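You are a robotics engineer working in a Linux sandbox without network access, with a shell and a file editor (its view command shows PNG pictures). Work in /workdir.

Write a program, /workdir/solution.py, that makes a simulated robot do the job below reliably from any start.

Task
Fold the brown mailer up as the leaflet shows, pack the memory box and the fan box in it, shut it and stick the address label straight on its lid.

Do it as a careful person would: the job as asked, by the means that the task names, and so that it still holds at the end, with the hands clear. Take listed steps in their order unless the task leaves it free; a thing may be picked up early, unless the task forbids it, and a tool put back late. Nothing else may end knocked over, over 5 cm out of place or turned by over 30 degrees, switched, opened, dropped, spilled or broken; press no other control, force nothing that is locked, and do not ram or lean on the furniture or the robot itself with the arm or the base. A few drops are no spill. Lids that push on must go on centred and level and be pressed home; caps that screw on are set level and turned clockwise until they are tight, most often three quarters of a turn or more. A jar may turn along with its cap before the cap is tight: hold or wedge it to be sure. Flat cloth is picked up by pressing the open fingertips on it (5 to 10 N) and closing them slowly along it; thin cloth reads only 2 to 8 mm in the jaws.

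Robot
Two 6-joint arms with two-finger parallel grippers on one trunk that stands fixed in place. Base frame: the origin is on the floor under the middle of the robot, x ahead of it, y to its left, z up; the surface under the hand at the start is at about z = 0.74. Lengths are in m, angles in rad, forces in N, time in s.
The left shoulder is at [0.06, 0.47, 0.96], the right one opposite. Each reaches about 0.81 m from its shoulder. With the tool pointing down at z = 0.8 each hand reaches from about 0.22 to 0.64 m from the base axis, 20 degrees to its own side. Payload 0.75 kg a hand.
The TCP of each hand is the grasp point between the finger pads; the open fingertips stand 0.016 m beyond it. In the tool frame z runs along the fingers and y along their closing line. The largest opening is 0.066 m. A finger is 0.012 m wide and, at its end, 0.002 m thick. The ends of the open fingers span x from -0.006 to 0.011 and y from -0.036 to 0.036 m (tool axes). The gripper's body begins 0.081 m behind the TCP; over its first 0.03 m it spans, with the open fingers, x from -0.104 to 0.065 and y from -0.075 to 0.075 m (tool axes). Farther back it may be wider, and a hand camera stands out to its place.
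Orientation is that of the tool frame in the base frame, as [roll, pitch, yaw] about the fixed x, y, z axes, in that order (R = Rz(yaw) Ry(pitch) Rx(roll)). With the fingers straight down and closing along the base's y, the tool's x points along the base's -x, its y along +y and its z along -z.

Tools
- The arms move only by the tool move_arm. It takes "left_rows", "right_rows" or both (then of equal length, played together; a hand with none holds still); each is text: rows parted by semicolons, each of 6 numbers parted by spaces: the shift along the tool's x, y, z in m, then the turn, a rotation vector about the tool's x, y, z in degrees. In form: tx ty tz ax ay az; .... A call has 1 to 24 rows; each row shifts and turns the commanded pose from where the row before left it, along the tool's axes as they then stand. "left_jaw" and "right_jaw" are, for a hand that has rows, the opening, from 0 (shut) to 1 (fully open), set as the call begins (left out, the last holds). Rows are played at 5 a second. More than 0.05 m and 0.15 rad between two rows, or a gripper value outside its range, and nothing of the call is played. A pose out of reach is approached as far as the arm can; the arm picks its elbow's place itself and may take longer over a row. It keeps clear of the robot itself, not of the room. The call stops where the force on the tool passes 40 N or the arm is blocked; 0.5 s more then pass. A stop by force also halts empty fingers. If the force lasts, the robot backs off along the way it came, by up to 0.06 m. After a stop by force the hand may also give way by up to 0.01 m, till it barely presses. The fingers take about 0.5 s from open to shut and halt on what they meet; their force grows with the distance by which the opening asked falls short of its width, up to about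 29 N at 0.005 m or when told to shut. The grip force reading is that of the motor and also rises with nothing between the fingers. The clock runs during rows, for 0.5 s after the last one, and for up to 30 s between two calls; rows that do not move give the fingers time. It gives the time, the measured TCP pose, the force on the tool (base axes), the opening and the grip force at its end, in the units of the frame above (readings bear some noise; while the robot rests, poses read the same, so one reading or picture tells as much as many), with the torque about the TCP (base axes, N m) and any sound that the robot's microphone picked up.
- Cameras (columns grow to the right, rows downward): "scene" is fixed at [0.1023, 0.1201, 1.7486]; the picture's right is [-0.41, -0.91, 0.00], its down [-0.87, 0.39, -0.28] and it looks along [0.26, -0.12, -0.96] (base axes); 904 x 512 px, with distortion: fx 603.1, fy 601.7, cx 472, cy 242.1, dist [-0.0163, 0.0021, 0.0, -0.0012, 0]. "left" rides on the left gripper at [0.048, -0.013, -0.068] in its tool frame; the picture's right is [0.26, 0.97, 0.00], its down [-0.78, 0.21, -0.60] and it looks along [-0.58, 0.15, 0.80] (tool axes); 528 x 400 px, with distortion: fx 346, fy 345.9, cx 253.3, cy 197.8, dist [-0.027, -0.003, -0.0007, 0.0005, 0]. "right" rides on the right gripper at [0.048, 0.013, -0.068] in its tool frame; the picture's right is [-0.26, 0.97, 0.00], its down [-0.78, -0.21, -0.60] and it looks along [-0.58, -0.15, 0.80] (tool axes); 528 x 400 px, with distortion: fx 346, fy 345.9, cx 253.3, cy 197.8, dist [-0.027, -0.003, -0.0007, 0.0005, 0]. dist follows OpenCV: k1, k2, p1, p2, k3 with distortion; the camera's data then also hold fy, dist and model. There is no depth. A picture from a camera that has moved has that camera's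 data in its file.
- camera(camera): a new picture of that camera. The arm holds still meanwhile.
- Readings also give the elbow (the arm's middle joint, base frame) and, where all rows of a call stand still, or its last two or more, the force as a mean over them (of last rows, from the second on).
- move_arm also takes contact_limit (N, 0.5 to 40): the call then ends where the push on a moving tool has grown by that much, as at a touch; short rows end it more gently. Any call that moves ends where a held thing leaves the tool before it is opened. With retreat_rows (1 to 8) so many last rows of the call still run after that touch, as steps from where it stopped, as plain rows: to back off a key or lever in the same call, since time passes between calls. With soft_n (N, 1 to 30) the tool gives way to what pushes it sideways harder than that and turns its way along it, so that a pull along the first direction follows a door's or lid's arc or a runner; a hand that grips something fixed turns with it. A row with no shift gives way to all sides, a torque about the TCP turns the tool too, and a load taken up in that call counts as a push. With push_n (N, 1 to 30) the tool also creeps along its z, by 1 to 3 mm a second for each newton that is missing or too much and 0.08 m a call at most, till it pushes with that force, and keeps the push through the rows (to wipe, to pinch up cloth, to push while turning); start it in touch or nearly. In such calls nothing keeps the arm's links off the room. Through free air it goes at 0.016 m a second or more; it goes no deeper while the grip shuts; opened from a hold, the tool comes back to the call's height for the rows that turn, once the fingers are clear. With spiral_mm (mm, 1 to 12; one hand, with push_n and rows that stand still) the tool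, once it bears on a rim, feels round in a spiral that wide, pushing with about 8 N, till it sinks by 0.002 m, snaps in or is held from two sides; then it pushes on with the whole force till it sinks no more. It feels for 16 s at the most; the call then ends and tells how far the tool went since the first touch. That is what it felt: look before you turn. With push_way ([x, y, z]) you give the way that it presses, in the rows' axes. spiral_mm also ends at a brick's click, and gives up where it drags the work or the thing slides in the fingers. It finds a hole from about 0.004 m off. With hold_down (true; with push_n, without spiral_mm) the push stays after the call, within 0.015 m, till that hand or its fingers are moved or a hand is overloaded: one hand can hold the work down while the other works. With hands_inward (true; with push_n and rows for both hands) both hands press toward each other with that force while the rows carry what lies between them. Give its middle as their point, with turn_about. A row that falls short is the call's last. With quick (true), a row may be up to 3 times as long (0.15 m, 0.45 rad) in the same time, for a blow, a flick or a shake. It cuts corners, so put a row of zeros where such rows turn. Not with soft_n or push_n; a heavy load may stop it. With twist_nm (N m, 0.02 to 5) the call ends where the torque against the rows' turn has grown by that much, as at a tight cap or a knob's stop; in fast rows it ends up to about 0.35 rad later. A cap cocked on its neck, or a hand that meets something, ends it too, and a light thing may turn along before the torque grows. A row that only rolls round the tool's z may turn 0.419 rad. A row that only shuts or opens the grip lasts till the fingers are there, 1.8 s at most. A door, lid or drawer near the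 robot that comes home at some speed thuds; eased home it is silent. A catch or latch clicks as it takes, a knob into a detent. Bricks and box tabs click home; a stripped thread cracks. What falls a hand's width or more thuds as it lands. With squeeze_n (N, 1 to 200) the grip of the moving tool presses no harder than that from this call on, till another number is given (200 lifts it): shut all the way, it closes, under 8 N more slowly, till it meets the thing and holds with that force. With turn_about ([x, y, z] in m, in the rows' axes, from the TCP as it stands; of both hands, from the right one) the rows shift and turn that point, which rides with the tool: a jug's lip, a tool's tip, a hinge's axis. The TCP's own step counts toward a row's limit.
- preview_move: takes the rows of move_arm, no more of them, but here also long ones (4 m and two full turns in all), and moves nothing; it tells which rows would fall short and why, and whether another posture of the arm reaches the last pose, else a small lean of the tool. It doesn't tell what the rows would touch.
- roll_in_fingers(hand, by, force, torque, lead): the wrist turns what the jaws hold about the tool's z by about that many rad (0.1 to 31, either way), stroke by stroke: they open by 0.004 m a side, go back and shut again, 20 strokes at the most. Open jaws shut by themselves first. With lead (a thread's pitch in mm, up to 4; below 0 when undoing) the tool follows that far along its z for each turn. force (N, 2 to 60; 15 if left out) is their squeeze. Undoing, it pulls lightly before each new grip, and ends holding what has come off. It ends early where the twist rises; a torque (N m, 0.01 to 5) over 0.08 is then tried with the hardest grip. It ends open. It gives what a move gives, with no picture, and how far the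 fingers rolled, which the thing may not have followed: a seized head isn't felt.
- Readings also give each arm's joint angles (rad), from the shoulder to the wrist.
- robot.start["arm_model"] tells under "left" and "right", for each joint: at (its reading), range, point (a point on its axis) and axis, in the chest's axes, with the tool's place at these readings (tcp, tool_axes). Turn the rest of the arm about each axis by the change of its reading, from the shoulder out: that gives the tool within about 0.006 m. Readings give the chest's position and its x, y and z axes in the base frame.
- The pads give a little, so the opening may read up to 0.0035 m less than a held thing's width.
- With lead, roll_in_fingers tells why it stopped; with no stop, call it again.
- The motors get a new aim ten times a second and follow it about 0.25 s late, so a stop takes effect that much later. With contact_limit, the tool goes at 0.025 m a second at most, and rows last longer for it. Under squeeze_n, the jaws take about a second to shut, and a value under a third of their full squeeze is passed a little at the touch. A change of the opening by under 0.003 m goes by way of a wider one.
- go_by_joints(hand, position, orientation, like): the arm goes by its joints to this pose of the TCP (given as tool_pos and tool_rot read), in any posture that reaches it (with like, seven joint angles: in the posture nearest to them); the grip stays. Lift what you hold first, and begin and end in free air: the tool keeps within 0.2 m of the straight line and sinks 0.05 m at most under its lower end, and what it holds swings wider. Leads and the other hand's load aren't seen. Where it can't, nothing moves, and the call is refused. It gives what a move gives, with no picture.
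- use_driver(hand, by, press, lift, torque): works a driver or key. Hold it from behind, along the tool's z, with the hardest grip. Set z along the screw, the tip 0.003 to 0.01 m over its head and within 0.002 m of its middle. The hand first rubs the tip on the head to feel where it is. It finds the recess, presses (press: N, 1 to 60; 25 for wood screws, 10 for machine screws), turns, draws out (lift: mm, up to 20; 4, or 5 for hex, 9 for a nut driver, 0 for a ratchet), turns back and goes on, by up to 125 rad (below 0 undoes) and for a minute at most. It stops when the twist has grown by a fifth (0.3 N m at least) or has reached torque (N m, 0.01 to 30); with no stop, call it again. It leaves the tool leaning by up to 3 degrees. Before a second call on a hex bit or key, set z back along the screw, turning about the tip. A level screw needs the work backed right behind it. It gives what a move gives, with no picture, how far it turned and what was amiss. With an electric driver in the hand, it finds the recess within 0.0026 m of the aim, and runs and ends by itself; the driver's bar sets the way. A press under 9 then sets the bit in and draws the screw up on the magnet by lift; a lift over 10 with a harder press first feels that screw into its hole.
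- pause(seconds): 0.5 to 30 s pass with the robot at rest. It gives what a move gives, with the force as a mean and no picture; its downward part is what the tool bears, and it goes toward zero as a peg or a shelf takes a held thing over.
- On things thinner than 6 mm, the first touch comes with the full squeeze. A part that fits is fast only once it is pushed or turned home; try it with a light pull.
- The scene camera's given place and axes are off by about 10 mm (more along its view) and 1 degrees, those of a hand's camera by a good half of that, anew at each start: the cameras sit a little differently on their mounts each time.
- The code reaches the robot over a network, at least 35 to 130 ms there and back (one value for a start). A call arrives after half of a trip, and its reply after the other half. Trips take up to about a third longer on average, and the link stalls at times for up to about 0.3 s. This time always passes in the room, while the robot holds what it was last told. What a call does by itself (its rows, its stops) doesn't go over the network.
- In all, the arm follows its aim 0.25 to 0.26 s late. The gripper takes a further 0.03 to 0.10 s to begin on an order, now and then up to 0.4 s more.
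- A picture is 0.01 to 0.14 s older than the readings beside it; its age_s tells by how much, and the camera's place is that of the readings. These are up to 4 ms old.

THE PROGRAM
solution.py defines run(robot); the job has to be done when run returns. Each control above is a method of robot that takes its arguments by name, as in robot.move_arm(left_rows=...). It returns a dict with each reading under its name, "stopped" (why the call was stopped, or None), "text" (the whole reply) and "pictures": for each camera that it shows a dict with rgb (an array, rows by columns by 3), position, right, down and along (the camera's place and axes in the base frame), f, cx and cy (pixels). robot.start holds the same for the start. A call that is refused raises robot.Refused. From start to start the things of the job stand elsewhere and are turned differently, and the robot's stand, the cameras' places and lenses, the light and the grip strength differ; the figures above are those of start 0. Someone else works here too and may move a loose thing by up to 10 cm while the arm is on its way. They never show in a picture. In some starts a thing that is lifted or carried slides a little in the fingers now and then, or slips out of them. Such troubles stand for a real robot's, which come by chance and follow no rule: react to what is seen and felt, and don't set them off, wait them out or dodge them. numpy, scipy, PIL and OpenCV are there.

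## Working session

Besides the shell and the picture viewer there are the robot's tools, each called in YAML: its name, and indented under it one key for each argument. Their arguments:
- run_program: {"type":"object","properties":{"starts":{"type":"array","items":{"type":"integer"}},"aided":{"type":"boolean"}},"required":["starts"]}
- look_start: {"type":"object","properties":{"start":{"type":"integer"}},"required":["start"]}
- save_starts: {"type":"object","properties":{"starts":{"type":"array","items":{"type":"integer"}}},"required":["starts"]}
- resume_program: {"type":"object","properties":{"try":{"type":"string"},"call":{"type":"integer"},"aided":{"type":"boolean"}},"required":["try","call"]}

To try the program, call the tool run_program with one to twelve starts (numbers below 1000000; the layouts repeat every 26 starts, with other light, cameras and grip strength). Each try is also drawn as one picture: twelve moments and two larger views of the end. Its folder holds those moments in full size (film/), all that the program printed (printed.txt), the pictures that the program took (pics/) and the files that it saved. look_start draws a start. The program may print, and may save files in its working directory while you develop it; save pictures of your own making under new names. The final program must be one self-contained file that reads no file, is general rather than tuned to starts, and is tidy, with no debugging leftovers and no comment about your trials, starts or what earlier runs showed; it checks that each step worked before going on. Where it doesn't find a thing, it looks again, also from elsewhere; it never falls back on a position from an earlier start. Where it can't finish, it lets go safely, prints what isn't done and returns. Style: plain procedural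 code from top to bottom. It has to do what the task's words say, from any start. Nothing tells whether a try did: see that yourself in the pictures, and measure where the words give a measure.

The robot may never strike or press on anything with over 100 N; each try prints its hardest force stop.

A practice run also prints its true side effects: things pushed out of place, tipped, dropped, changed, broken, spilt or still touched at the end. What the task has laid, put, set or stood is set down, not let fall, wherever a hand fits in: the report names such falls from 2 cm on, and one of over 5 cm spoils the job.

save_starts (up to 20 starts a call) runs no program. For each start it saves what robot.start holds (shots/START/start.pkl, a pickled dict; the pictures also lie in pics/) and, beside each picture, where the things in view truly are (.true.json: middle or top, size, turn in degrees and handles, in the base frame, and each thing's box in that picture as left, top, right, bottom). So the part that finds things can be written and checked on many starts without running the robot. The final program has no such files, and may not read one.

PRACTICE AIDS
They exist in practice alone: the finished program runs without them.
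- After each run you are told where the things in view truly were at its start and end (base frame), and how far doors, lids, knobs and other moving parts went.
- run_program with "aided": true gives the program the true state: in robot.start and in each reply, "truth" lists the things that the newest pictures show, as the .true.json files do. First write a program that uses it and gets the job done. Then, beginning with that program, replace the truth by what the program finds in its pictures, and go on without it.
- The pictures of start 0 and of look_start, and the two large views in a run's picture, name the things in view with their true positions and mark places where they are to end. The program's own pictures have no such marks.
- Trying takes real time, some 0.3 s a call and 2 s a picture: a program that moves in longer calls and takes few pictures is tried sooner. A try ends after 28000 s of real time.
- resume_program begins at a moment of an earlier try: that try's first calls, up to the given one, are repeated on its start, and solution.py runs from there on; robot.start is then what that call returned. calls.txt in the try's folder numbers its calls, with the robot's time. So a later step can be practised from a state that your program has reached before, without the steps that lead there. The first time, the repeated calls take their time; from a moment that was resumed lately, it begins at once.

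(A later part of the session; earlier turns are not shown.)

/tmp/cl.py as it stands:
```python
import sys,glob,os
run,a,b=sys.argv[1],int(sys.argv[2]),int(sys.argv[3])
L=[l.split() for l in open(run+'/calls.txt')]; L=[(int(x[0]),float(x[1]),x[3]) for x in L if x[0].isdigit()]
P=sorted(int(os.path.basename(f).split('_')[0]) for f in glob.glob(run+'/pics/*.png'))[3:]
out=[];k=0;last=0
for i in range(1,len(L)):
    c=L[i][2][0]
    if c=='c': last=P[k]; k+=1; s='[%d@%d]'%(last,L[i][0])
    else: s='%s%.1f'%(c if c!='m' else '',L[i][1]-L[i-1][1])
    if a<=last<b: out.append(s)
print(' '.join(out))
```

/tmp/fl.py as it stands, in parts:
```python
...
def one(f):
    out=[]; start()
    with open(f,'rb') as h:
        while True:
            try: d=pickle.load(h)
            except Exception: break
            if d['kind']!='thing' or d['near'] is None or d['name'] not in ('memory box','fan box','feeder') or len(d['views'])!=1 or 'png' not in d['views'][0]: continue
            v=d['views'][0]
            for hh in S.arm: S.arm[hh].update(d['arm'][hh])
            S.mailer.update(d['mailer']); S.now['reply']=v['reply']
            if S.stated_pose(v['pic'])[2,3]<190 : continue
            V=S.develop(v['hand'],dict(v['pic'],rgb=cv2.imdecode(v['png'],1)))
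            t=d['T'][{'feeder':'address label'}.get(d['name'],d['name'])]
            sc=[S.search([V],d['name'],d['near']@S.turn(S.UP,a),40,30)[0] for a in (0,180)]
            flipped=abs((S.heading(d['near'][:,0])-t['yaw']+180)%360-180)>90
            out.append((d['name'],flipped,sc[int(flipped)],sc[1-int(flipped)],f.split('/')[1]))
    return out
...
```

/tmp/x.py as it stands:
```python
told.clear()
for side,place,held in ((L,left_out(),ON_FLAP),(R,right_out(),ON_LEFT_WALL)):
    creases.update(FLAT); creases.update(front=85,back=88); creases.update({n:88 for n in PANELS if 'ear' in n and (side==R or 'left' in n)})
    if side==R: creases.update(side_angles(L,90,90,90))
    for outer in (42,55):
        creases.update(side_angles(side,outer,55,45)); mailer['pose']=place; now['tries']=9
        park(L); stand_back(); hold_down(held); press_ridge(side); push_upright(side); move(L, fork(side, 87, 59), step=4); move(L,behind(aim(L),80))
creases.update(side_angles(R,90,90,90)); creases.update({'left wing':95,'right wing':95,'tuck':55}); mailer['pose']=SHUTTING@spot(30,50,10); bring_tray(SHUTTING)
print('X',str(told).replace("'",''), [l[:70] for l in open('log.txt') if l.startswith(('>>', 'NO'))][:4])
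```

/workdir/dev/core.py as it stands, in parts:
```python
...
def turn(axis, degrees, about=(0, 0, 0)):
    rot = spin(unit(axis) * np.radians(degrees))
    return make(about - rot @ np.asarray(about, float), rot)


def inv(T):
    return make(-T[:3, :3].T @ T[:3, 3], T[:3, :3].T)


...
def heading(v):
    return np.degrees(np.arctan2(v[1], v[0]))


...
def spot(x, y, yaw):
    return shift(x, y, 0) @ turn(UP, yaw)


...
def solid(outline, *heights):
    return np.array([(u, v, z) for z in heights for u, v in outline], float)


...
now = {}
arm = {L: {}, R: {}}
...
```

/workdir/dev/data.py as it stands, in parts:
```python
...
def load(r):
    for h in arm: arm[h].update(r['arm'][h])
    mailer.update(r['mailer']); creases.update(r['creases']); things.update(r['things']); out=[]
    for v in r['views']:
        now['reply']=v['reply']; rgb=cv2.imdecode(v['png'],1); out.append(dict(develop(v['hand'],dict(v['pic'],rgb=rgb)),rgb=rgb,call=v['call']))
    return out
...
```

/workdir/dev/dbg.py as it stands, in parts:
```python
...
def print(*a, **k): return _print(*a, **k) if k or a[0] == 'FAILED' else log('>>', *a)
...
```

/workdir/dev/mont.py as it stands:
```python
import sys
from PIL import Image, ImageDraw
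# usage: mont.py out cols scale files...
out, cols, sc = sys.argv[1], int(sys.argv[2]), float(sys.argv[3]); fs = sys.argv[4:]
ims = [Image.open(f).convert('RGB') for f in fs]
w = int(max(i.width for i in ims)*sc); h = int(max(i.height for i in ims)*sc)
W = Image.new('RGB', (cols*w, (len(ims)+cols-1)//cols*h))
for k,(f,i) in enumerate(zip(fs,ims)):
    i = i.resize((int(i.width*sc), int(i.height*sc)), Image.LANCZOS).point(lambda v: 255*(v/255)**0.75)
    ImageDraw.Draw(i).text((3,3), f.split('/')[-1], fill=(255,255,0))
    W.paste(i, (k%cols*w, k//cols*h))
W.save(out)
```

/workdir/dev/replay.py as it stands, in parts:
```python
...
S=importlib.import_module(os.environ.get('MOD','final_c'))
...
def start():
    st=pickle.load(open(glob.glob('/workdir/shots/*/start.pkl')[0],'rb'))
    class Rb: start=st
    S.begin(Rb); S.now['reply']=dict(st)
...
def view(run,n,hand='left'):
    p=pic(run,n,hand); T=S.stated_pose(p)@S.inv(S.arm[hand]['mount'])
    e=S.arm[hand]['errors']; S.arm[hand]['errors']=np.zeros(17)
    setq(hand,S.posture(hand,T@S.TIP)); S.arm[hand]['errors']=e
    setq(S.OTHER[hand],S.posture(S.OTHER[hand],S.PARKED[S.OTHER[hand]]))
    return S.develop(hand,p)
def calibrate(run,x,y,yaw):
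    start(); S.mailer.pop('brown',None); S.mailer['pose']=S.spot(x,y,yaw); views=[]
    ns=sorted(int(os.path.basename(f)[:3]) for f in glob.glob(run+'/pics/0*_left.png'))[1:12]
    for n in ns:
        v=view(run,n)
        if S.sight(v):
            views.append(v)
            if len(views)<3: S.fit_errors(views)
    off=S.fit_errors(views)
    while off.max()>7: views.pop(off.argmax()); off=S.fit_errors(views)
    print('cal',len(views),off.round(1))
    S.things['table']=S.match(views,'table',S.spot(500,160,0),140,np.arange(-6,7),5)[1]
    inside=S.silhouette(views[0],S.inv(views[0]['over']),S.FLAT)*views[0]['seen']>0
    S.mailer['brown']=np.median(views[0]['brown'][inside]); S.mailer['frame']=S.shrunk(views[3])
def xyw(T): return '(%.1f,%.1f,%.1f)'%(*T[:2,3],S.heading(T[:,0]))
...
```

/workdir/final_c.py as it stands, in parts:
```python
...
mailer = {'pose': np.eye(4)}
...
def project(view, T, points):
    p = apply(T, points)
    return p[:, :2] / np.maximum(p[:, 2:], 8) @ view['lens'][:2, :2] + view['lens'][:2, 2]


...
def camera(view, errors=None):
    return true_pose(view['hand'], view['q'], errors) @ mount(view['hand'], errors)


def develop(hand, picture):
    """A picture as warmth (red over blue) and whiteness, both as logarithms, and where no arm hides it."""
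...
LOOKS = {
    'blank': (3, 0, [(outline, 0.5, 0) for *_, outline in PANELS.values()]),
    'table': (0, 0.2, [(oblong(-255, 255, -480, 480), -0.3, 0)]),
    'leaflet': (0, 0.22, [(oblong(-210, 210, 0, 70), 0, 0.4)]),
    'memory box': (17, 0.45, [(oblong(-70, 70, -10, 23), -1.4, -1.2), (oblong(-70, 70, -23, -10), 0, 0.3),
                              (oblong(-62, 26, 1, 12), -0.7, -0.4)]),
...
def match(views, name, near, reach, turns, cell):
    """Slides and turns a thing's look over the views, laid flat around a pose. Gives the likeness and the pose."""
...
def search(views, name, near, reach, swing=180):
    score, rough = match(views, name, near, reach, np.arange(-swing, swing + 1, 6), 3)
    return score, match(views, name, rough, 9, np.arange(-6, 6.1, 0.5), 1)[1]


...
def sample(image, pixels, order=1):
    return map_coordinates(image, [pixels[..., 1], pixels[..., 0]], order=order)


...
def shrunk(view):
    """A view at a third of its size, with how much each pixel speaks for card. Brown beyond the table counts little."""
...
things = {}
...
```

```bash
cd /workdir && grep -n "seen_thing" dev/part_*.py dev/core.py | cut -c1-200; grep -h " seen " runs/087_start23[3-4]/log.txt | cut -c1-140; grep -h " seen .* box" runs/0[7-9]*/log.txt | grep -E "err \([^)]*,-?1[67][0-9]" | cut -c1-150 | head -20; nproc
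```

```text
dev/part_4find.py:129:            seen_thing(name, score, pose, views)
dev/part_4find.py:144:    seen_thing(name, score, pose, [view])
dev/part_5boxes.py:34:    seen_thing(name, score, seen, views, pose)
dev/part_8label.py:88:        seen_thing('label', score, seen, [view], poses[0])
  #84 seen memory box 0.78 (476.1,-156.9,93.0) err (0.4,0.3,0.1) z8 t0
  #84 seen fan box 0.83 (363.6,-147.9,157.5) err (-0.1,-0.2,-0.4) z11 t0
  #84 seen feeder 0.86 (392.0,-306.1,-93.5) err (-0.1,0.9,-0.4) z75 t0
  #84 seen leaflet 0.50 (570.2,-182.0,-85.5) err (0.0,2.7,0.6) z133 t0
  #472 seen memory box 0.92 (477.2,-157.8,92.5) err (-0.6,-0.7,-0.4) z8 t0
  #475 seen memory box 0.63 off(2.0,0.0,-0.0) err (1.4,-0.8,-0.4) z8 t0
  #498 seen memory box 0.80 (310.0,29.0,89.5) err (-1.0,0.7,-0.4) z8 t0
  #501 seen memory box 0.56 off(2.0,0.0,0.0) err (1.0,0.7,-0.4) z8 t0
  #513 seen memory box 0.43 off(-2.0,0.0,-0.0) err (-1.0,0.4,-0.2) z101 t9
  #530 seen memory box 0.65 (440.7,403.0,-70.0) err (-0.1,0.4,0.1) z11 t0
  #534 seen fan box 0.98 (363.6,-147.9,158.0) err (-0.1,-0.2,0.1) z11 t0
  #537 seen fan box 0.82 off(0.0,0.0,0.0) err (-0.1,-0.2,0.1) z11 t0
  #552 seen fan box 0.83 (311.0,32.0,89.0) err (-1.0,-0.3,0.1) z11 t0
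  #555 seen fan box 0.71 off(-0.0,2.0,2.0) err (-1.0,1.7,2.1) z11 t0
  #569 seen fan box 0.67 off(-2.0,-2.0,-2.0) err (-0.6,-0.2,-1.6) z103 t8
  #586 seen fan box 0.86 (437.5,399.4,-70.8) err (1.4,-0.3,-0.7) z31 t0
  #715 seen feeder 0.67 (393.0,-306.2,-93.0) err (-0.1,1.9,0.1) z75 t0
  #736 seen label 0.62 off(-6.0,9.0,-0.5) err (0.4,2.5,-0.7) z116 t33
  #815 seen label 0.87 off(3.0,0.0,0.5) err (-0.2,0.2,0.0) z69 t2
  #85 seen memory box 0.52 (352.0,-80.0,-179.5) err (-0.4,1.6,1.8) z8 t0
  #85 seen fan box 0.84 (489.0,-21.0,91.0) err (0.0,-0.1,0.3) z11 t0
  #85 seen feeder 0.79 (359.2,-232.2,-116.0) err (0.6,0.5,-0.7) z75 t0
  #85 seen leaflet 0.48 (549.5,-139.1,-91.0) err (3.4,3.2,0.3) z133 t0
  #89 seen fan box 0.90 (489.0,-21.0,90.5) err (0.0,-0.1,-0.2) z11 t0
  #92 seen fan box 0.76 off(0.0,-2.0,-2.0) err (0.0,-2.1,-2.2) z11 t0
  #497 seen fan box 0.88 (266.0,16.0,91.0) err (1.0,0.1,0.3) z11 t0
  #500 seen fan box 0.74 off(0.0,2.0,2.0) err (1.0,2.1,2.3) z11 t0
  #513 seen fan box 0.56 off(2.0,-0.0,2.0) err (4.3,1.8,1.5) z97 t9
  #530 seen fan box 0.70 (438.2,401.3,-71.3) err (1.3,0.9,-1.1) z14 t0
  #534 seen memory box 0.73 (352.0,-78.0,179.0) err (-0.3,-0.4,0.3) z8 t0
  #537 seen memory box 0.62 off(2.0,0.0,-0.0) err (1.7,-0.4,0.3) z8 t0
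  #553 seen memory box 0.84 (310.0,30.0,89.5) err (0.2,0.2,-0.2) z8 t0
  #556 seen memory box 0.59 off(2.0,0.0,0.0) err (2.2,0.2,-0.2) z8 t0
  #571 seen memory box 0.29 off(6.0,0.0,-0.0) err (4.3,0.3,0.1) z92 t9
  #589 seen memory box 0.63 (428.3,396.9,-70.5) err (-1.4,0.9,-0.3) z33 t0
  #715 seen feeder 0.73 (359.2,-232.2,-116.0) err (0.6,0.5,-0.7) z75 t0
  #736 seen label 0.64 off(-5.0,5.0,-1.0) err (0.3,2.5,-0.7) z119 t33
  #815 seen label 0.84 off(2.0,-1.0,-0.5) err (0.0,0.9,-0.3) z69 t2
  #121 seen fan box 0.39 (324.2,47.7,97.0) err (13.5,0.7,-179.4) z11 t0
  #96 seen fan box 0.39 (332.1,-151.1,178.0) err (12.0,0.1,179.4) z11 t0
  #93 seen fan box 0.41 (332.0,38.2,-96.5) err (12.7,-0.2,-179.7) z11 t0
2
```

```bash
cd /workdir && python3 - <<'E'
s=open('dev/replay.py').read()
s=s.replace("""    for n in ns:
        v=view(run,n)
""","""    rs=sorted(int(os.path.basename(f)[:3]) for f in glob.glob(run+'/pics/*_right.png'))[1:]
    for n,h in [(n,L) for n in ns]+[(n,R) for n in rs[:10]]:
        v=view(run,n,h)
""").replace("if len(views)<3:","if sum(v['hand']==h for v in views)<3:").replace("S.shrunk(views[3])","S.shrunk(views[3]); return rs[10:]")
open('dev/replay.py','w').write(s)
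E
cat > /tmp/r2.py <<'E'
import sys; sys.path.insert(0,'/workdir/dev')
from replay import *
for run in ('runs/092_start281','runs/091_start271','runs/091_start274','runs/091_start277'):
    start(); v=view(run,sorted(int(os.path.basename(f)[:3]) for f in glob.glob(run+'/pics/0*_left.png'))[1]); P=S.match([v],'blank',S.spot(420,300,0),300,np.arange(0,360,4),8)[1]; p0=(*P[:2,3],S.heading(P[:,0]))
    rs=calibrate(run,*p0); print(run,rs)
    V=[view(run,n,R) for n in rs[:3]]
    for name in S.BOXES:
        sc,B=S.search(V,name,S.spot(430,-90+(S.things['table'][1,3]-130)/2,0),360); s2,B2=S.search(V,name,B@S.turn(S.UP,180),40,30)
        print('  ',name,'%.2f'%sc,xyw(B),'flip %.2f'%s2,xyw(B2))
E
python3 /tmp/r2.py; python3 /tmp/cl.py runs/092_start281 514 625; python3 /tmp/cl.py runs/091_start271 490 620
```

```text
cal 21 [1.  1.3 0.8 1.5 0.6 1.1 0.6 1.3 2.7 1.4 1.5 1.4 0.5 0.6 0.6 0.5 0.6 0.9
 0.7 1.1 0.8]
runs/092_start281 [90, 93, 96, 628, 631, 634, 648, 651, 654, 657, 660, 663, 666, 681, 684, 687, 690]
   memory box 0.32 (348.6,94.5,-168.5) flip 0.28 (353.3,81.1,11.0)
   fan box 0.86 (325.9,-18.1,-157.0) flip 0.50 (314.9,-22.8,23.5)
cal 21 [0.3 1.2 0.5 0.5 0.8 0.7 0.5 1.  0.4 1.  1.1 0.5 0.9 0.5 1.  0.8 0.7 0.6
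 0.7 0.6 0.6]
runs/091_start271 [98, 102, 105, 626, 630, 633, 648, 651, 654, 657, 660, 663, 666, 819]
   memory box 0.61 (389.0,75.0,-2.5) flip 0.53 (388.6,88.0,178.0)
   fan box 0.62 (324.0,-5.9,173.5) flip 0.59 (311.1,-4.4,-6.0)
cal 21 [0.9 0.6 0.8 0.8 1.  0.7 0.8 0.8 0.4 1.1 1.  0.5 1.3 0.9 0.7 0.8 0.9 0.7
 0.4 0.7 0.8]
runs/091_start274 [104, 108, 111, 531, 535, 552, 555, 558, 562, 565, 653, 656, 829]
   memory box 0.77 (392.0,-116.8,9.5) flip 0.66 (390.7,-102.8,-171.0)
   fan box 0.71 (327.9,-205.0,173.0) flip 0.36 (315.0,-203.4,-7.5)
cal 21 [0.6 0.8 0.7 0.6 0.8 0.7 1.  1.1 1.  1.5 0.8 0.7 0.9 1.3 1.2 1.  1.1 1.6
 1.1 0.8 0.7]
runs/091_start277 [100, 104, 107, 551, 554, 557, 600, 604, 786]
   memory box 0.65 (380.0,-23.3,-9.0) flip 0.59 (384.0,-10.8,171.5)
   fan box 0.76 (357.6,-138.4,154.0) flip 0.47 (346.8,-133.2,-25.5)
[514@460] 4.0 p1.0 [517@463] 2.1 p1.1 [520@466] 4.0 p1.1 [523@469] 5.9 1.0 1.4 g1.2 2.8 5.6 1.4 1.3 1.4 5.4 5.4 2.4 1.2 0.9 2.7 p1.0 [541@486] 3.6 p1.1 [544@489] 4.9 p1.0 [547@492] 2.5 p1.0 [550@495] 1.2 0.8 0.7 0.8 1.4 0.8 0.7 0.8 0.8 1.2 1.1 4.3 p1.1 [565@509] 1.4 2.0 0.7 1.0 1.0 1.4 0.8 3.5 p1.0 [575@519] 4.0 p1.1 [578@522] 5.5 p1.1 [581@525] 2.2 2.4 1.4 1.0 0.8 0.7 1.0 1.8 3.3 p1.1 [593@536] 3.8 p1.0 [596@539] 2.4 p1.1 [599@542] 1.8 p1.1 [602@545] 7.1 p1.0 [605@548] 5.7 1.0 2.4 1.4 1.2 0.7 0.8 1.0 1.8 3.5 p1.1 [617@560] 4.6 p1.1 [620@563] 6.3 p1.0 [623@566] 3.3 4.8 p1.1
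[496@443] 2.5 p1.1 [500@446] 7.3 3.1 4.7 2.0 p8.6 1.3 1.4 2.5 2.9 p1.2 [511@457] 5.5 0.9 p1.1 [515@461] 1.8 1.0 1.9 g1.3 2.9 2.3 1.4 1.5 5.4 5.5 2.4 1.3 1.1 3.6 p1.2 [532@477] 3.3 p1.1 [535@480] 4.5 p1.1 [538@483] 1.5 p1.2 [541@486] 1.3 0.8 1.0 1.4 0.9 1.7 1.3 4.1 p1.1 [551@496] 1.5 2.1 0.8 0.9 0.8 1.1 1.2 1.5 1.0 5.8 1.3 p1.1 [565@509] 2.0 p1.2 [568@512] 5.0 p1.1 [571@515] 4.2 p1.2 [574@518] 2.2 p1.1 [577@521] 1.3 1.5 0.8 1.3 1.2 4.5 p1.2 [585@529] 1.5 1.7 0.9 0.9 0.8 1.1 1.3 1.4 1.1 5.7 p1.1 [598@541] 2.7 p1.1 [601@544] 2.5 p1.1 [604@547] 5.5 2.2 2.4 1.8 1.4 0.9 0.9 1.2 1.9 2.2 p1.1 [616@559] 2.4 p1.2 [619@562] 5.2 p1.1
```

```bash
cd /workdir && sed -i "s/d\['near'\] is None or/d['near'] is not None or d['score']<.45 or/; s/d\['near'\]@S.turn/d['pose']@S.turn/; s/S.heading(d\['near'\]/S.heading(d['pose']/; s/Pool(4)/Pool(2)/; /<190/d" /tmp/fl.py && cat >> /tmp/fl.py <<'E'
    print(sorted([(round(x[2]-x[3],2),x[0],round(x[2],2),x[4]) for x in R_])[:10])
E
timeout 280 python3 /tmp/fl.py
```

```text
memory box 135 flipped beliefs 0 margins [0.09 0.1  0.11 0.12 0.12 0.13 0.13 0.14] min right [0.58 0.62 0.63 0.64]
fan box 126 flipped beliefs 0 margins [0.03 0.05 0.09 0.17 0.19 0.23 0.25 0.31] min right [0.71 0.74 0.75 0.76]
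feeder 33 flipped beliefs 0 margins [0.03 0.03 0.03 0.04 0.06 0.06 0.06 0.07] min right [0.65 0.67 0.68 0.69]
[(np.float32(0.03), 'fan box', np.float32(0.76), 'workdir'), (np.float32(0.03), 'feeder', np.float32(0.65), 'workdir'), (np.float32(0.03), 'feeder', np.float32(0.7), 'workdir'), (np.float32(0.03), 'feeder', np.float32(0.73), 'workdir'), (np.float32(0.04), 'feeder', np.float32(0.67), 'workdir'), (np.float32(0.05), 'fan box', np.float32(0.75), 'workdir'), (np.float32(0.06), 'feeder', np.float32(0.68), 'workdir'), (np.float32(0.06), 'feeder', np.float32(0.69), 'workdir'), (np.float32(0.06), 'feeder', np.float32(0.75), 'workdir'), (np.float32(0.07), 'feeder', np.float32(0.7), 'workdir')]
```

```bash
cd /workdir && python3 - <<'E'
import re,glob,numpy as np
for st in ('28,104,42','45,112,42','55,113,42','65,109,42'):
    rows=[]
    for f in sorted(glob.glob('runs/07[4-9]_*/log.txt')+glob.glob('runs/0[89]*/log.txt')):
        for m in re.finditer(r'\(%s\) l\([^)]*\)e\(([^)]*)\)F\(([^)]*)\)'%st,open(f).read()):
            rows.append((round(np.linalg.norm(eval(m[1]))),round(np.linalg.norm(eval(m[2]))),eval(m[2])[2],f[5:17]))
    print(st,len(rows),'F',[(int(r[1]),int(r[2]),int(r[0]),r[3]) for r in sorted(rows,key=lambda r:-r[1])[:7]])
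E
cat > /tmp/fl2.py <<'E'
import sys; sys.path.insert(0,'/workdir/dev')
from replay import *
from multiprocessing import Pool
def tint(view,name,pose):
    height,_,((band,warmth,_),*_)=S.LOOKS[name]
    points=(S.solid(band,height)+np.r_[np.mean(band,axis=0),height])/2
    return warmth*S.sample(view['colour'][...,0],S.project(view,S.inv(S.camera(view))@pose,points)).mean()
def one(f):
    out=[]; start(); store={}
    with open(f,'rb') as h:
        while True:
            try: d=pickle.load(h)
            except Exception: break
            for v in d['views']:
                if 'png' in v: store[v['call']]=v
            if d['kind']!='thing' or d['near'] is not None or d['score']<.45: continue
            box=d['name'] in S.BOXES and len(d['views'])==1
            if not (box or d['name']=='feeder' and len(d['views'])>1): continue
            for hh in S.arm: S.arm[hh].update(d['arm'][hh])
            S.mailer.update(d['mailer']); V=[]
            for v in d['views']:
                v=store[v['call']]; S.now['reply']=v['reply']; V.append(S.develop(v['hand'],dict(v['pic'],rgb=cv2.imdecode(v['png'],1))))
            F=[S.search(V,d['name'],d['pose']@S.turn(S.UP,a),40,30) for a in (0,180)]
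            out.append((d['name'],F[0][0]-F[1][0],tint(V[0],d['name'],F[0][1])-tint(V[0],d['name'],F[1][1]),d['score']))
    return out
if __name__=='__main__':
    R_=sum(Pool(2).map(one,sorted(glob.glob('/workdir/runs/08[57]_*/data.pkl')+glob.glob('/workdir/runs/090_*/data.pkl')+glob.glob('/workdir/runs/078_*/data.pkl'))),[])
    for n in ('memory box','fan box','feeder'):
        r=[x for x in R_ if x[0]==n and (n!='feeder' or x[3]>.55)]
        print(n,len(r),np.sort([x[1] for x in r])[:8].round(3),'tint',np.sort([x[2] for x in r])[:8].round(2))
E
timeout 280 python3 /tmp/fl2.py; grep -n "def wait" -B3 -A4 dev/core.py; grep -n "^def send" -A42 dev/core.py | tail -24; sed -n 138,152p dev/part_4find.py; grep -n "^def roll_side" -A24 dev/part_6erect.py; cat dev/b dev/m; ls dev/mock*
```

```text
28,104,42 59 F [(9, 4, 4, '076_start179'), (8, 1, 6, '074_start156'), (8, 3, 3, '076_start195'), (8, 3, 4, '078_start197'), (8, 3, 3, '078_start219'), (8, 2, 5, '078_start220'), (8, 2, 6, '078_start223')]
45,112,42 60 F [(9, 8, 8, '076_start158'), (9, 9, 4, '076_start186'), (9, 2, 8, '086_start231'), (9, 2, 2, '087_start237'), (9, 9, 7, '087_start242'), (8, 4, 8, '074_start156'), (8, 6, 6, '074_start165')]
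55,113,42 60 F [(11, 10, 20, '085_start231'), (9, 0, 9, '074_start156'), (9, 0, 11, '074_start178'), (9, 2, 13, '076_start158'), (9, 0, 9, '090_start257'), (8, 8, 4, '076_start183'), (8, -1, 8, '078_start223')]
65,109,42 60 F [(12, 10, 23, '085_start231'), (8, 1, 5, '074_start156'), (8, 0, 6, '085_start218'), (7, 1, 5, '085_start231'), (6, 6, 1, '074_start166'), (6, 5, 10, '076_start168'), (6, 5, 6, '076_start189')]
memory box 135 [0.09  0.098 0.111 0.119 0.125 0.125 0.125 0.136] tint [-0.07 -0.04 -0.03 -0.03 -0.03 -0.03 -0.03 -0.03]
fan box 126 [0.032 0.048 0.089 0.166 0.191 0.229 0.248 0.306] tint [0.89 0.9  1.01 1.77 1.81 2.2  2.57 2.6 ]
feeder 38 [0.123 0.124 0.124 0.126 0.128 0.128 0.128 0.129] tint [0. 0. 0. 0. 0. 0. 0. 0.]
383-    home_in(hand, T, within, axes)
384-
385-
386:def wait(seconds):
387-    heed(now['robot'].pause(seconds=seconds))
388-
389-
390-def slack(joints):
318-        too_firm = '(right hand): the force' in trouble and R not in commands and arm[R]['press'][2] < -15
319-        if too_firm:
320-            commands_for(R, [arm[R]['q']], 0.7 * arm[R]['press'])
321-            now['holding'] = 'loosely'
322-        if too_firm or 'held thing' in trouble:
323-            row = re.search(r'row (\d+)', trouble)
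324-            done = min(first + (int(row[1]) if row else 24), total - 1)
325-            rest = {hand: steps.get(hand, [arm[hand]['command']] * total)[done:] for hand in arm}
326-            for hand in arm:
327-                rest[hand].insert(0, read_joints(hand) + lag(read_joints(hand), 0) / 3)
328-                arm[hand]['exact'] = False
329-            return send(rest, jaws if too_firm else {}, {})
330-        if trouble:
331-            for hand in arm:
332-                take_over(hand)
333-            raise Failed(trouble)
334-    for hand in commands:
335-        a = arm[hand]
336-        if abs(read_joints(hand)[3] - a['q'][3]) > np.pi / 2:
337-            a.update({key: backward(hand, forward(hand, a[key]), read_joints(hand)) for key in ('q', 'command')})
338-
339-
340-def play(joints, jaws=None, presses=None, **options):
341-    """Takes the arms through equally long lists of joint angles."""
def locate(hand, name):
    """Looks straight down on a thing; tells whether it still lies where it was thought to."""
    park(OTHER[hand])
    before = things[name]
    view = view_of(hand, apply(before, 1.3 * SHAPES[name]), (230, 280), 8)
    score, pose = search([view], name, before, 40, 30)
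    seen_thing(name, score, pose, [view])
    if score > LOOKS[name][1]:
        note(name, pose)
        return apart(before, pose) < 25
    survey(name)
    return False


def find_mailer():
568:def roll_side(side):
569-    """Brings the side upright, creases its top and comes down astride of it."""
570-    now['clicks'] = 0
571-    curl = creases[side + ' top'] + creases[side + ' inner']
572-    if curl > 97:
573-        press_ridge(side)
574-        look(side + ' outer', side + ' inner')
575-    if curl > 65:
576-        push_upright(side)
577-    else:
578-        push_over(side, curl)
579-        if curl > 25:
580-            crease_top(side)
581-    move(L, fork(side, 82, 55), step=4)
582-    move(L, fork(side, 77, 48), fork(side, 77, 21), step=4, jaw=38)
583-    tell('forked', [L])
584-    draw_tabs(side)
585-
586-
587-def stands(side):
588-    return creases[side + ' outer'] > 80 and creases[side + ' top'] > 45
589-
590-
591-def latched(side):
592-    """A side whose tabs have not caught mostly springs open; if it stands without a click, they are drawn again."""
#!/bin/bash
# b <last step|-> [rundir:mark ...]: builds solution.py for practice
cd /workdir; cat dev/core.py dev/part_*.py dev/dbg.py > solution.py; [ -f dev/extra.py ] && cat dev/extra.py >> solution.py; echo "LAST = '$1'" >> solution.py; shift
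python3 - "$@" >> solution.py <<'P'
import sys,glob,base64,zlib,pickle,os
print('STATE = []')
for a in sys.argv[1:]:
    d,m=a.split(':'); f=sorted(glob.glob(f'runs/{d}/state_{m}.pkl'),key=len)[0]; b=open(f,'rb').read(); print('STATE.append(',base64.b64encode(zlib.compress(b)),')')
    ck=pickle.loads(b)[1]['clock']; rows=[l.split() for l in open(os.path.dirname(f)+'/calls.txt')]; rows=[r for r in rows if r[0].isdigit()]
    print(f,'clock',ck,min([r for r in rows if 'pause' in ' '.join(r)],key=lambda r:abs(float(r[1])-ck))[:3],file=sys.stderr)
P
python3 -c "import ast;ast.parse(open('solution.py').read())"; date +%T
#!/bin/bash
# m "<layouts>" flags
cd /workdir; L=$1; shift; [ "$L" = all ] && L=$(seq 0 25)
for s in $L; do echo $s; done | OMP_NUM_THREADS=1 OPENBLAS_NUM_THREADS=1 xargs -P2 -I{} python3 dev/mock.py {} "$@" | sed 's/mock ok \[\]//; s/ s [0-9]* pics cpu/\//' | cut -c1-420 > /tmp/mock.txt; head -54 /tmp/mock.txt
dev/mock.py
```

```bash
cd /workdir && awk '/MARK pack/{f=1} /MARK shut/{f=0} f' runs/085_start231/log.txt | tail -32 | cut -c1-170; sed -n 2026,2035p solution.py; grep -n "def lower_lid" -A20 dev/part_7*.py | cut -c1-190; sed -n 1,200p dev/mock.py | cut -c1-200 | head -70; python3 dev/mont.py /tmp/c.png 3 0.9 runs/092_start285/pics/{707,719,722,746,757,761}_left.png
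```

```text
#635 look 0.82 0.7s moved (1.3,2.3,-0.6) err (0.9,1.8,0.7)t0 t=58/58 
  #642 held r(91,-10,74)e(2,1,-3)F(-1,0,20)w60.3 t=58
#648 look 0.78 0.3s moved (-0.7,-3.0,-0.4) err (0.2,-1.2,0.3)t0 
  #650 (10,75,33) l(-21,34,180)e(-1,2,2)F(3,9,1)w49.8 l=12 t=73
  #651 (16,92,36) l(-21,21,164)e(-1,2,3)F(3,8,2)w50.2 t=90
  #652 (28,104,42) l(-20,1,142)e(-0,1,4)F(2,6,4)w50.1 l=27 t=102
  !! 655 {'stopped': 'stopped in row 1 (left hand): the held thing left the tool; the commanded pose is now the measured one'}
  #657 (45,112,42) l(-19,-10,115)e(3,4,7)F(0,-1,4)w48.2 M(-1,-9,1)t0 l=33 t=127
  #662 (55,113,42) l(-18,-16,103)e(9,11,14)F(4,4,10)w51.7 M(-2,-24,1)t0 b=91 l=29
  !! 663 {'stopped': 'stopped in row 4 (left hand): the held thing left the tool; the commanded pose is now the measured one'}
  !! 664 {'stopped': 'stopped in row 3 (left hand): the held thing left the tool; the commanded pose is now the measured one'}
  !! 665 {'stopped': 'stopped in row 3 (left hand): the held thing left the tool; the commanded pose is now the measured one'}
  #670 (65,109,42) l(-18,-22,90)e(6,16,15)F(2,7,10)w52.2 M(-5,-36,3)t0 t=110
  !! 671 {'stopped': 'stopped in row 4 (left hand): the held thing left the tool; the commanded pose is now the measured one'}
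  #672 on lid l(-19,-28,92)e(1,1,2)F(-5,-5,3)w50.4 M(-4,-55,2)t0 l=9 t=87
  #674 down l(-17,-17,91)e(3,18,16)F(-0,4,28)w50.3 M(-3,-60,1)t0 l=-15 t=104
#686 look 0.32 1.1s moved (-6.0,-6.3,-0.4) err (-1.8,70.3,-0.1)t0 b=83/91 l=42/1 t=30/73 rw=90/95 BAD
#692 look 0.35 6.3s moved (-4.5,-68.7,0.1) err (-0.0,7.9,0.4)t0 l=5/1 t=69/73 rw=90/95 BAD
#698 look 0.75 6.6s moved (-3.6,-76.6,0.3) err (0.9,0.0,0.6)t0 l=6/1 t=69/73 rw=90/95 
#715 look 0.77 0.7s moved (-1.2,2.9,-1.5) err (0.0,0.9,-0.1)t0 b=84/91 l=11/-1 t=69/81 rw=90/95 BAD
  #722 held r(90,-11,74)e(1,-0,-2)F(-5,2,20)w59.8 l=-1 t=81
#728 look 0.75 0.3s moved (-0.1,-0.2,-0.0) err (0.9,0.8,-0.1)t0 b=82/91 l=14/-1 t=69/81 rw=90/95 BAD
  #731 (10,75,33) l(-20,33,178)e(0,1,0)F(3,10,-0)w50.0 t=85
  #732 (16,92,36) l(-20,20,163)e(0,1,2)F(3,10,1)w50.0 l=8 t=97
  #733 (28,104,42) l(-19,4,141)e(1,3,3)F(2,8,1)w49.9 l=20 t=110
  #736 (45,112,42) l(-18,-10,115)e(3,4,6)F(4,6,4)w50.3 l=38 t=118
  #740 (55,113,42) l(-20,-19,99)e(2,3,4)F(3,4,-0)w50.2 M(-2,-4,2)t0 l=50 t=121
  #743 (65,109,42) l(-20,-23,87)e(0,5,1)F(3,6,1)w50.4 M(-2,-5,2)t0 l=59
  #744 on lid l(-20,-27,92)e(0,2,2)F(-3,-7,5)w50.1 M(-3,-6,3)t0 t=117
  !! 745 {'stopped': 'stopped in row 1 (left hand): the held thing left the tool; the commanded pose is now the measured one'}
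  #747 down l(-19,-30,75)e(1,4,1)F(1,1,5)w49.7 M(-2,-5,3)t0 l=92 t=87
#759 look 0.89 1.0s moved (-2.6,-5.2,3.0) err (0.6,1.0,-0.1)t0 l=80/80 t=90/95 rw=90/94 
def fold_wing(side, held):
    """The fresh crease is broken in the grip, as a push hard enough for that would turn the tray."""
    s, name = SIDE[side], side + ' wing'
    with attempt(name):
        hold_down(held)
        if creases[name] < 20:
            bend(name, [bite(s * 120, 194, -90 - s * slant, up) for slant in (20, 40, 60) for up in (1, -1)], 65, 1)
        crease_wing(side)


166:def lower_lid():
167-    """The open fingers straddle the fold: one keeps the tuck flap bent in while the other presses the lid down."""
168-    stages = np.maximum([(-20, creases['tuck'] - 8, 33), (10, 75, 33), (16, 92, 36), (28, 104, 42), (45, 112, 42),
169-                         (55, 113, 42), (65, 109, 42)], (lid_angle(), 0, 0))
170-    travel(L, above(on_tuck(*stages[0]), 30), FORK, [on_tuck(*stage) for stage in stages])
171-    for first, last in zip(stages, stages[1:]):
172-        move(L, *[on_tuck(*stage) for stage in np.linspace(first, last, 6)], step=12)
173-        if apart(where(L), on_tuck(*last)) > 17:
174-            raise Failed('the lid sticks')
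175-        if last[0] > 40:
176-            settle(L, on_tuck(*last), 3)
177-        tell(fmt(last), [L, R])
178-        if last[0] < 50 and where(R)[2, 3] < 65:
179-            raise Failed('the right hand has slipped off the wall')
180-    move(L, on_lid(68, 14), step=3, angle=3)
181-    tell('on lid', [L])
182-
183-
184-def press_lid():
185-    """Until the lid has been seen to stay down, the hands keep out of all the room where it can swing."""
186-    move(L, on_lid(80, 0), on_lid(91, -10), step=3, angle=3)
# dry run: an ideal robot in an ideal world. mock.py start [V: draw pictures of the blank for the calibration] 
import sys, pickle, json, runpy, os, time, inspect, numpy as np, cv2
from scipy.spatial.transform import Rotation as Rot
s = int(sys.argv[1]); VIS = 'V' in sys.argv
G = runpy.run_path('/workdir/solution.py')['run'].__globals__; globals().update({k: v for k, v in G.items() if not k.startswith('__') and k != 's'})
TT = {}
for c in ['scene', 'left', 'right']:
    for t in json.load(open(f'/workdir/shots/{s}/pics/000_{c}.true.json'))['things']: TT[t['name']] = t
tp = lambda n: spot(TT[n]['centre'][0] * 1000, TT[n]['centre'][1] * 1000, TT[n]['yaw'])
LEAF = json.load(open('/workdir/dev/leaflets.json')) if os.path.exists('/workdir/dev/leaflets.json') else {}
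class Robot:
    class Refused(Exception): pass
    def __init__(self):
        self.start = pickle.load(open(f'/workdir/shots/{s}/start.pkl', 'rb')); self.r = {k: v for k, v in self.start.items() if k not in ('arm_model', 'pictures')}; self.n = 0
    def move_arm(self, **k):
        r = self.r = dict(self.r)
        for h in ('left', 'right'):
            if h + '_rows' not in k: continue
            T = make(np.array(r[h + '_tool_pos']) * 1000 - [0, 0, 740], Rot.from_euler('xyz', r[h + '_tool_rot']).as_matrix()); q = np.delete(r[h + '_joint angles'], 2)
            rows = k[h + '_rows'].split(';')
            for row in rows:
                v = np.array(row.split(), float); assert np.linalg.norm(v[:3]) < .05 and np.linalg.norm(v[3:]) < 8.59, v
                T = T @ make(v[:3] * 1000, spin(np.radians(v[3:]))); q0 = q; q = backward(h, T, q)
                if abs(q - q0).max() > .45: print('JUMP', h, np.degrees(q0).round(), np.degrees(q).round())
            r[h + '_tool_pos'] = list((T[:3, 3] + [0, 0, 740]) / 1000); r[h + '_tool_rot'] = list(Rot.from_matrix(T[:3, :3]).as_euler('xyz')); r[h + '_joint angles'] = list(np.insert(q, 2, 0))
            if h + '_jaw' in k: r[h + '_width'] = max(k[h + '_jaw'] * .066, now.get('thick', 0) / 1000)
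        r['clock'] += .5 + .2 * len(rows); r['heard'] = 'click, click' if k.get('squeeze_n') == 15 else None
        return r
    def go_by_joints(self, hand, position, orientation, like):
        if 'W' in sys.argv and like[5] * self.r[hand + '_joint angles'][5] < 0: told['flip'] = told.get('flip', '') + ' %s%.0f' % (inspect.stack()[5].function[:7], np.degrees(like[3]))
        r = self.r = dict(self.r); r[hand + '_tool_pos'] = position; r[hand + '_tool_rot'] = orientation; r[hand + '_joint angles'] = like; return r
    def pause(self, seconds): self.r['clock'] += seconds; return self.r
    def camera(self, camera):
        self.n += 1; h = camera; p = dict(self.start['pictures'][h]); C = read_pose(h) @ arm[h]['mount']
        p.update(position=(C[:3, 3] + [0, 0, 740]) / 1000, right=C[:3, 0], down=C[:3, 1], along=C[:3, 2], dist=np.zeros(5))
        if VIS:
            v = G['_develop'](h, p); m = silhouette(v, inv(G['camera'](v, ERR[h])) @ tp('brown mailer'), FLAT)[..., None]; p['rgb'] = np.uint8(m * (160, 130, 100) + (1 - m) * 120)
        return dict(pictures={h: p})
ERR = {h: np.random.default_rng(s + len(h)).normal(size=17) * SPREAD for h in arm}
print = _print
os.makedirs(f'/tmp/m{s}', exist_ok=True); os.chdir(f'/tmp/m{s}'); open('log.txt', 'w')
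r = Robot(); G['MOCK'] = True
def calibrate():
    mailer.update(pose=tp('brown mailer'), brown=1.2); park(R); park(L); v = picture(L); return [dict(v, over=tool((0, 0, 400), 0))] * 4
if not VIS: G['calibrate'] = calibrate
_match = match; G['match'] = lambda v, n, *a: (1, spot(*json.load(open('/workdir/dev/tables.json'))[str(s)], 0)) if n == 'table' else _match(v, n, *a)
def fake_search(views, name, near, reach, swing=180):
    if name in things or name == 'label': return 1, (near if reach < 200 else things[name])
    return 1, tp(TNAME.get(name, name))
G.update(search=fake_search, find_leaflet=lambda v: (1, spot(*LEAF[str(s)])), track=lambda *a: (1, mailer['pose'], dict(creases)), where=aim, confirm=lambda *a: True, in_hand=lambda *a: True)
if 'F' in sys.argv: G['look'] = lambda *a: None
_grip = grip
def grip(h, gap, **k): _grip(h, gap, **k); return 8
G['grip'] = grip
_play = play; told = {}
def play(joints, *a, **k):
    for h, Q in joints.items():
        gap = (a[0] or {}).get(h, width(h)) if a else width(h)
        c = {n: round(float(v)) for n, v in clearances(h, Q[::-2], gap).items() if v < (-3.6 if n == 'table' else (0 if 'P' in sys.argv else -99) if n in PANELS else -99 if n in BOXES and 'B' not in s
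        d = max(np.linalg.norm(apply(true_pose(h, q), (0, 0, -217)) - SHOULDER[h]) for q in Q)
        if d > 580: c['wrist'] = -round(d)
        if min((Q - LOW).min(), (HIGH - Q).min()) < float(os.environ.get('QM', 2.6)) / 57.3: c['q%d' % np.minimum(Q - LOW, HIGH - Q).min(0).argmin()] = round(np.degrees(min((Q - LOW).min(), (HIGH - Q)
        if 'Y' in sys.argv and h == L:
            P = np.vstack([arm_points(h, q, gap) for q in Q]); P = P[(P[:, 2] < 125) & (P[:, 0] > 400)]; c.pop('beyond', 0)
            if len(P) and P[:, 1].max() > 590: p = P[P[:, 1].argmax()].round(); c['Y'] = -float(p[1] + p[0] / 1e3 + p[2] / 1e6).__round__(6)
        if c and 'calibrate' not in [f.function for f in inspect.stack()[1:7]] and c.get('other arm', -99) < float(os.environ.get('OA', -20)):
            key = h[0] + ':' + '<'.join([f.function for f in inspect.stack()[1:9] if f.function not in ('move', 'run', '<module>', 'travel', 'until', '<lambda>', 'grip', 'settle', 'bear')][:2]); o = t
            for n, v in c.items(): o[n] = min(v, o.get(n, 999))
    return _play(joints, *a, **k)
G['play'] = play
```

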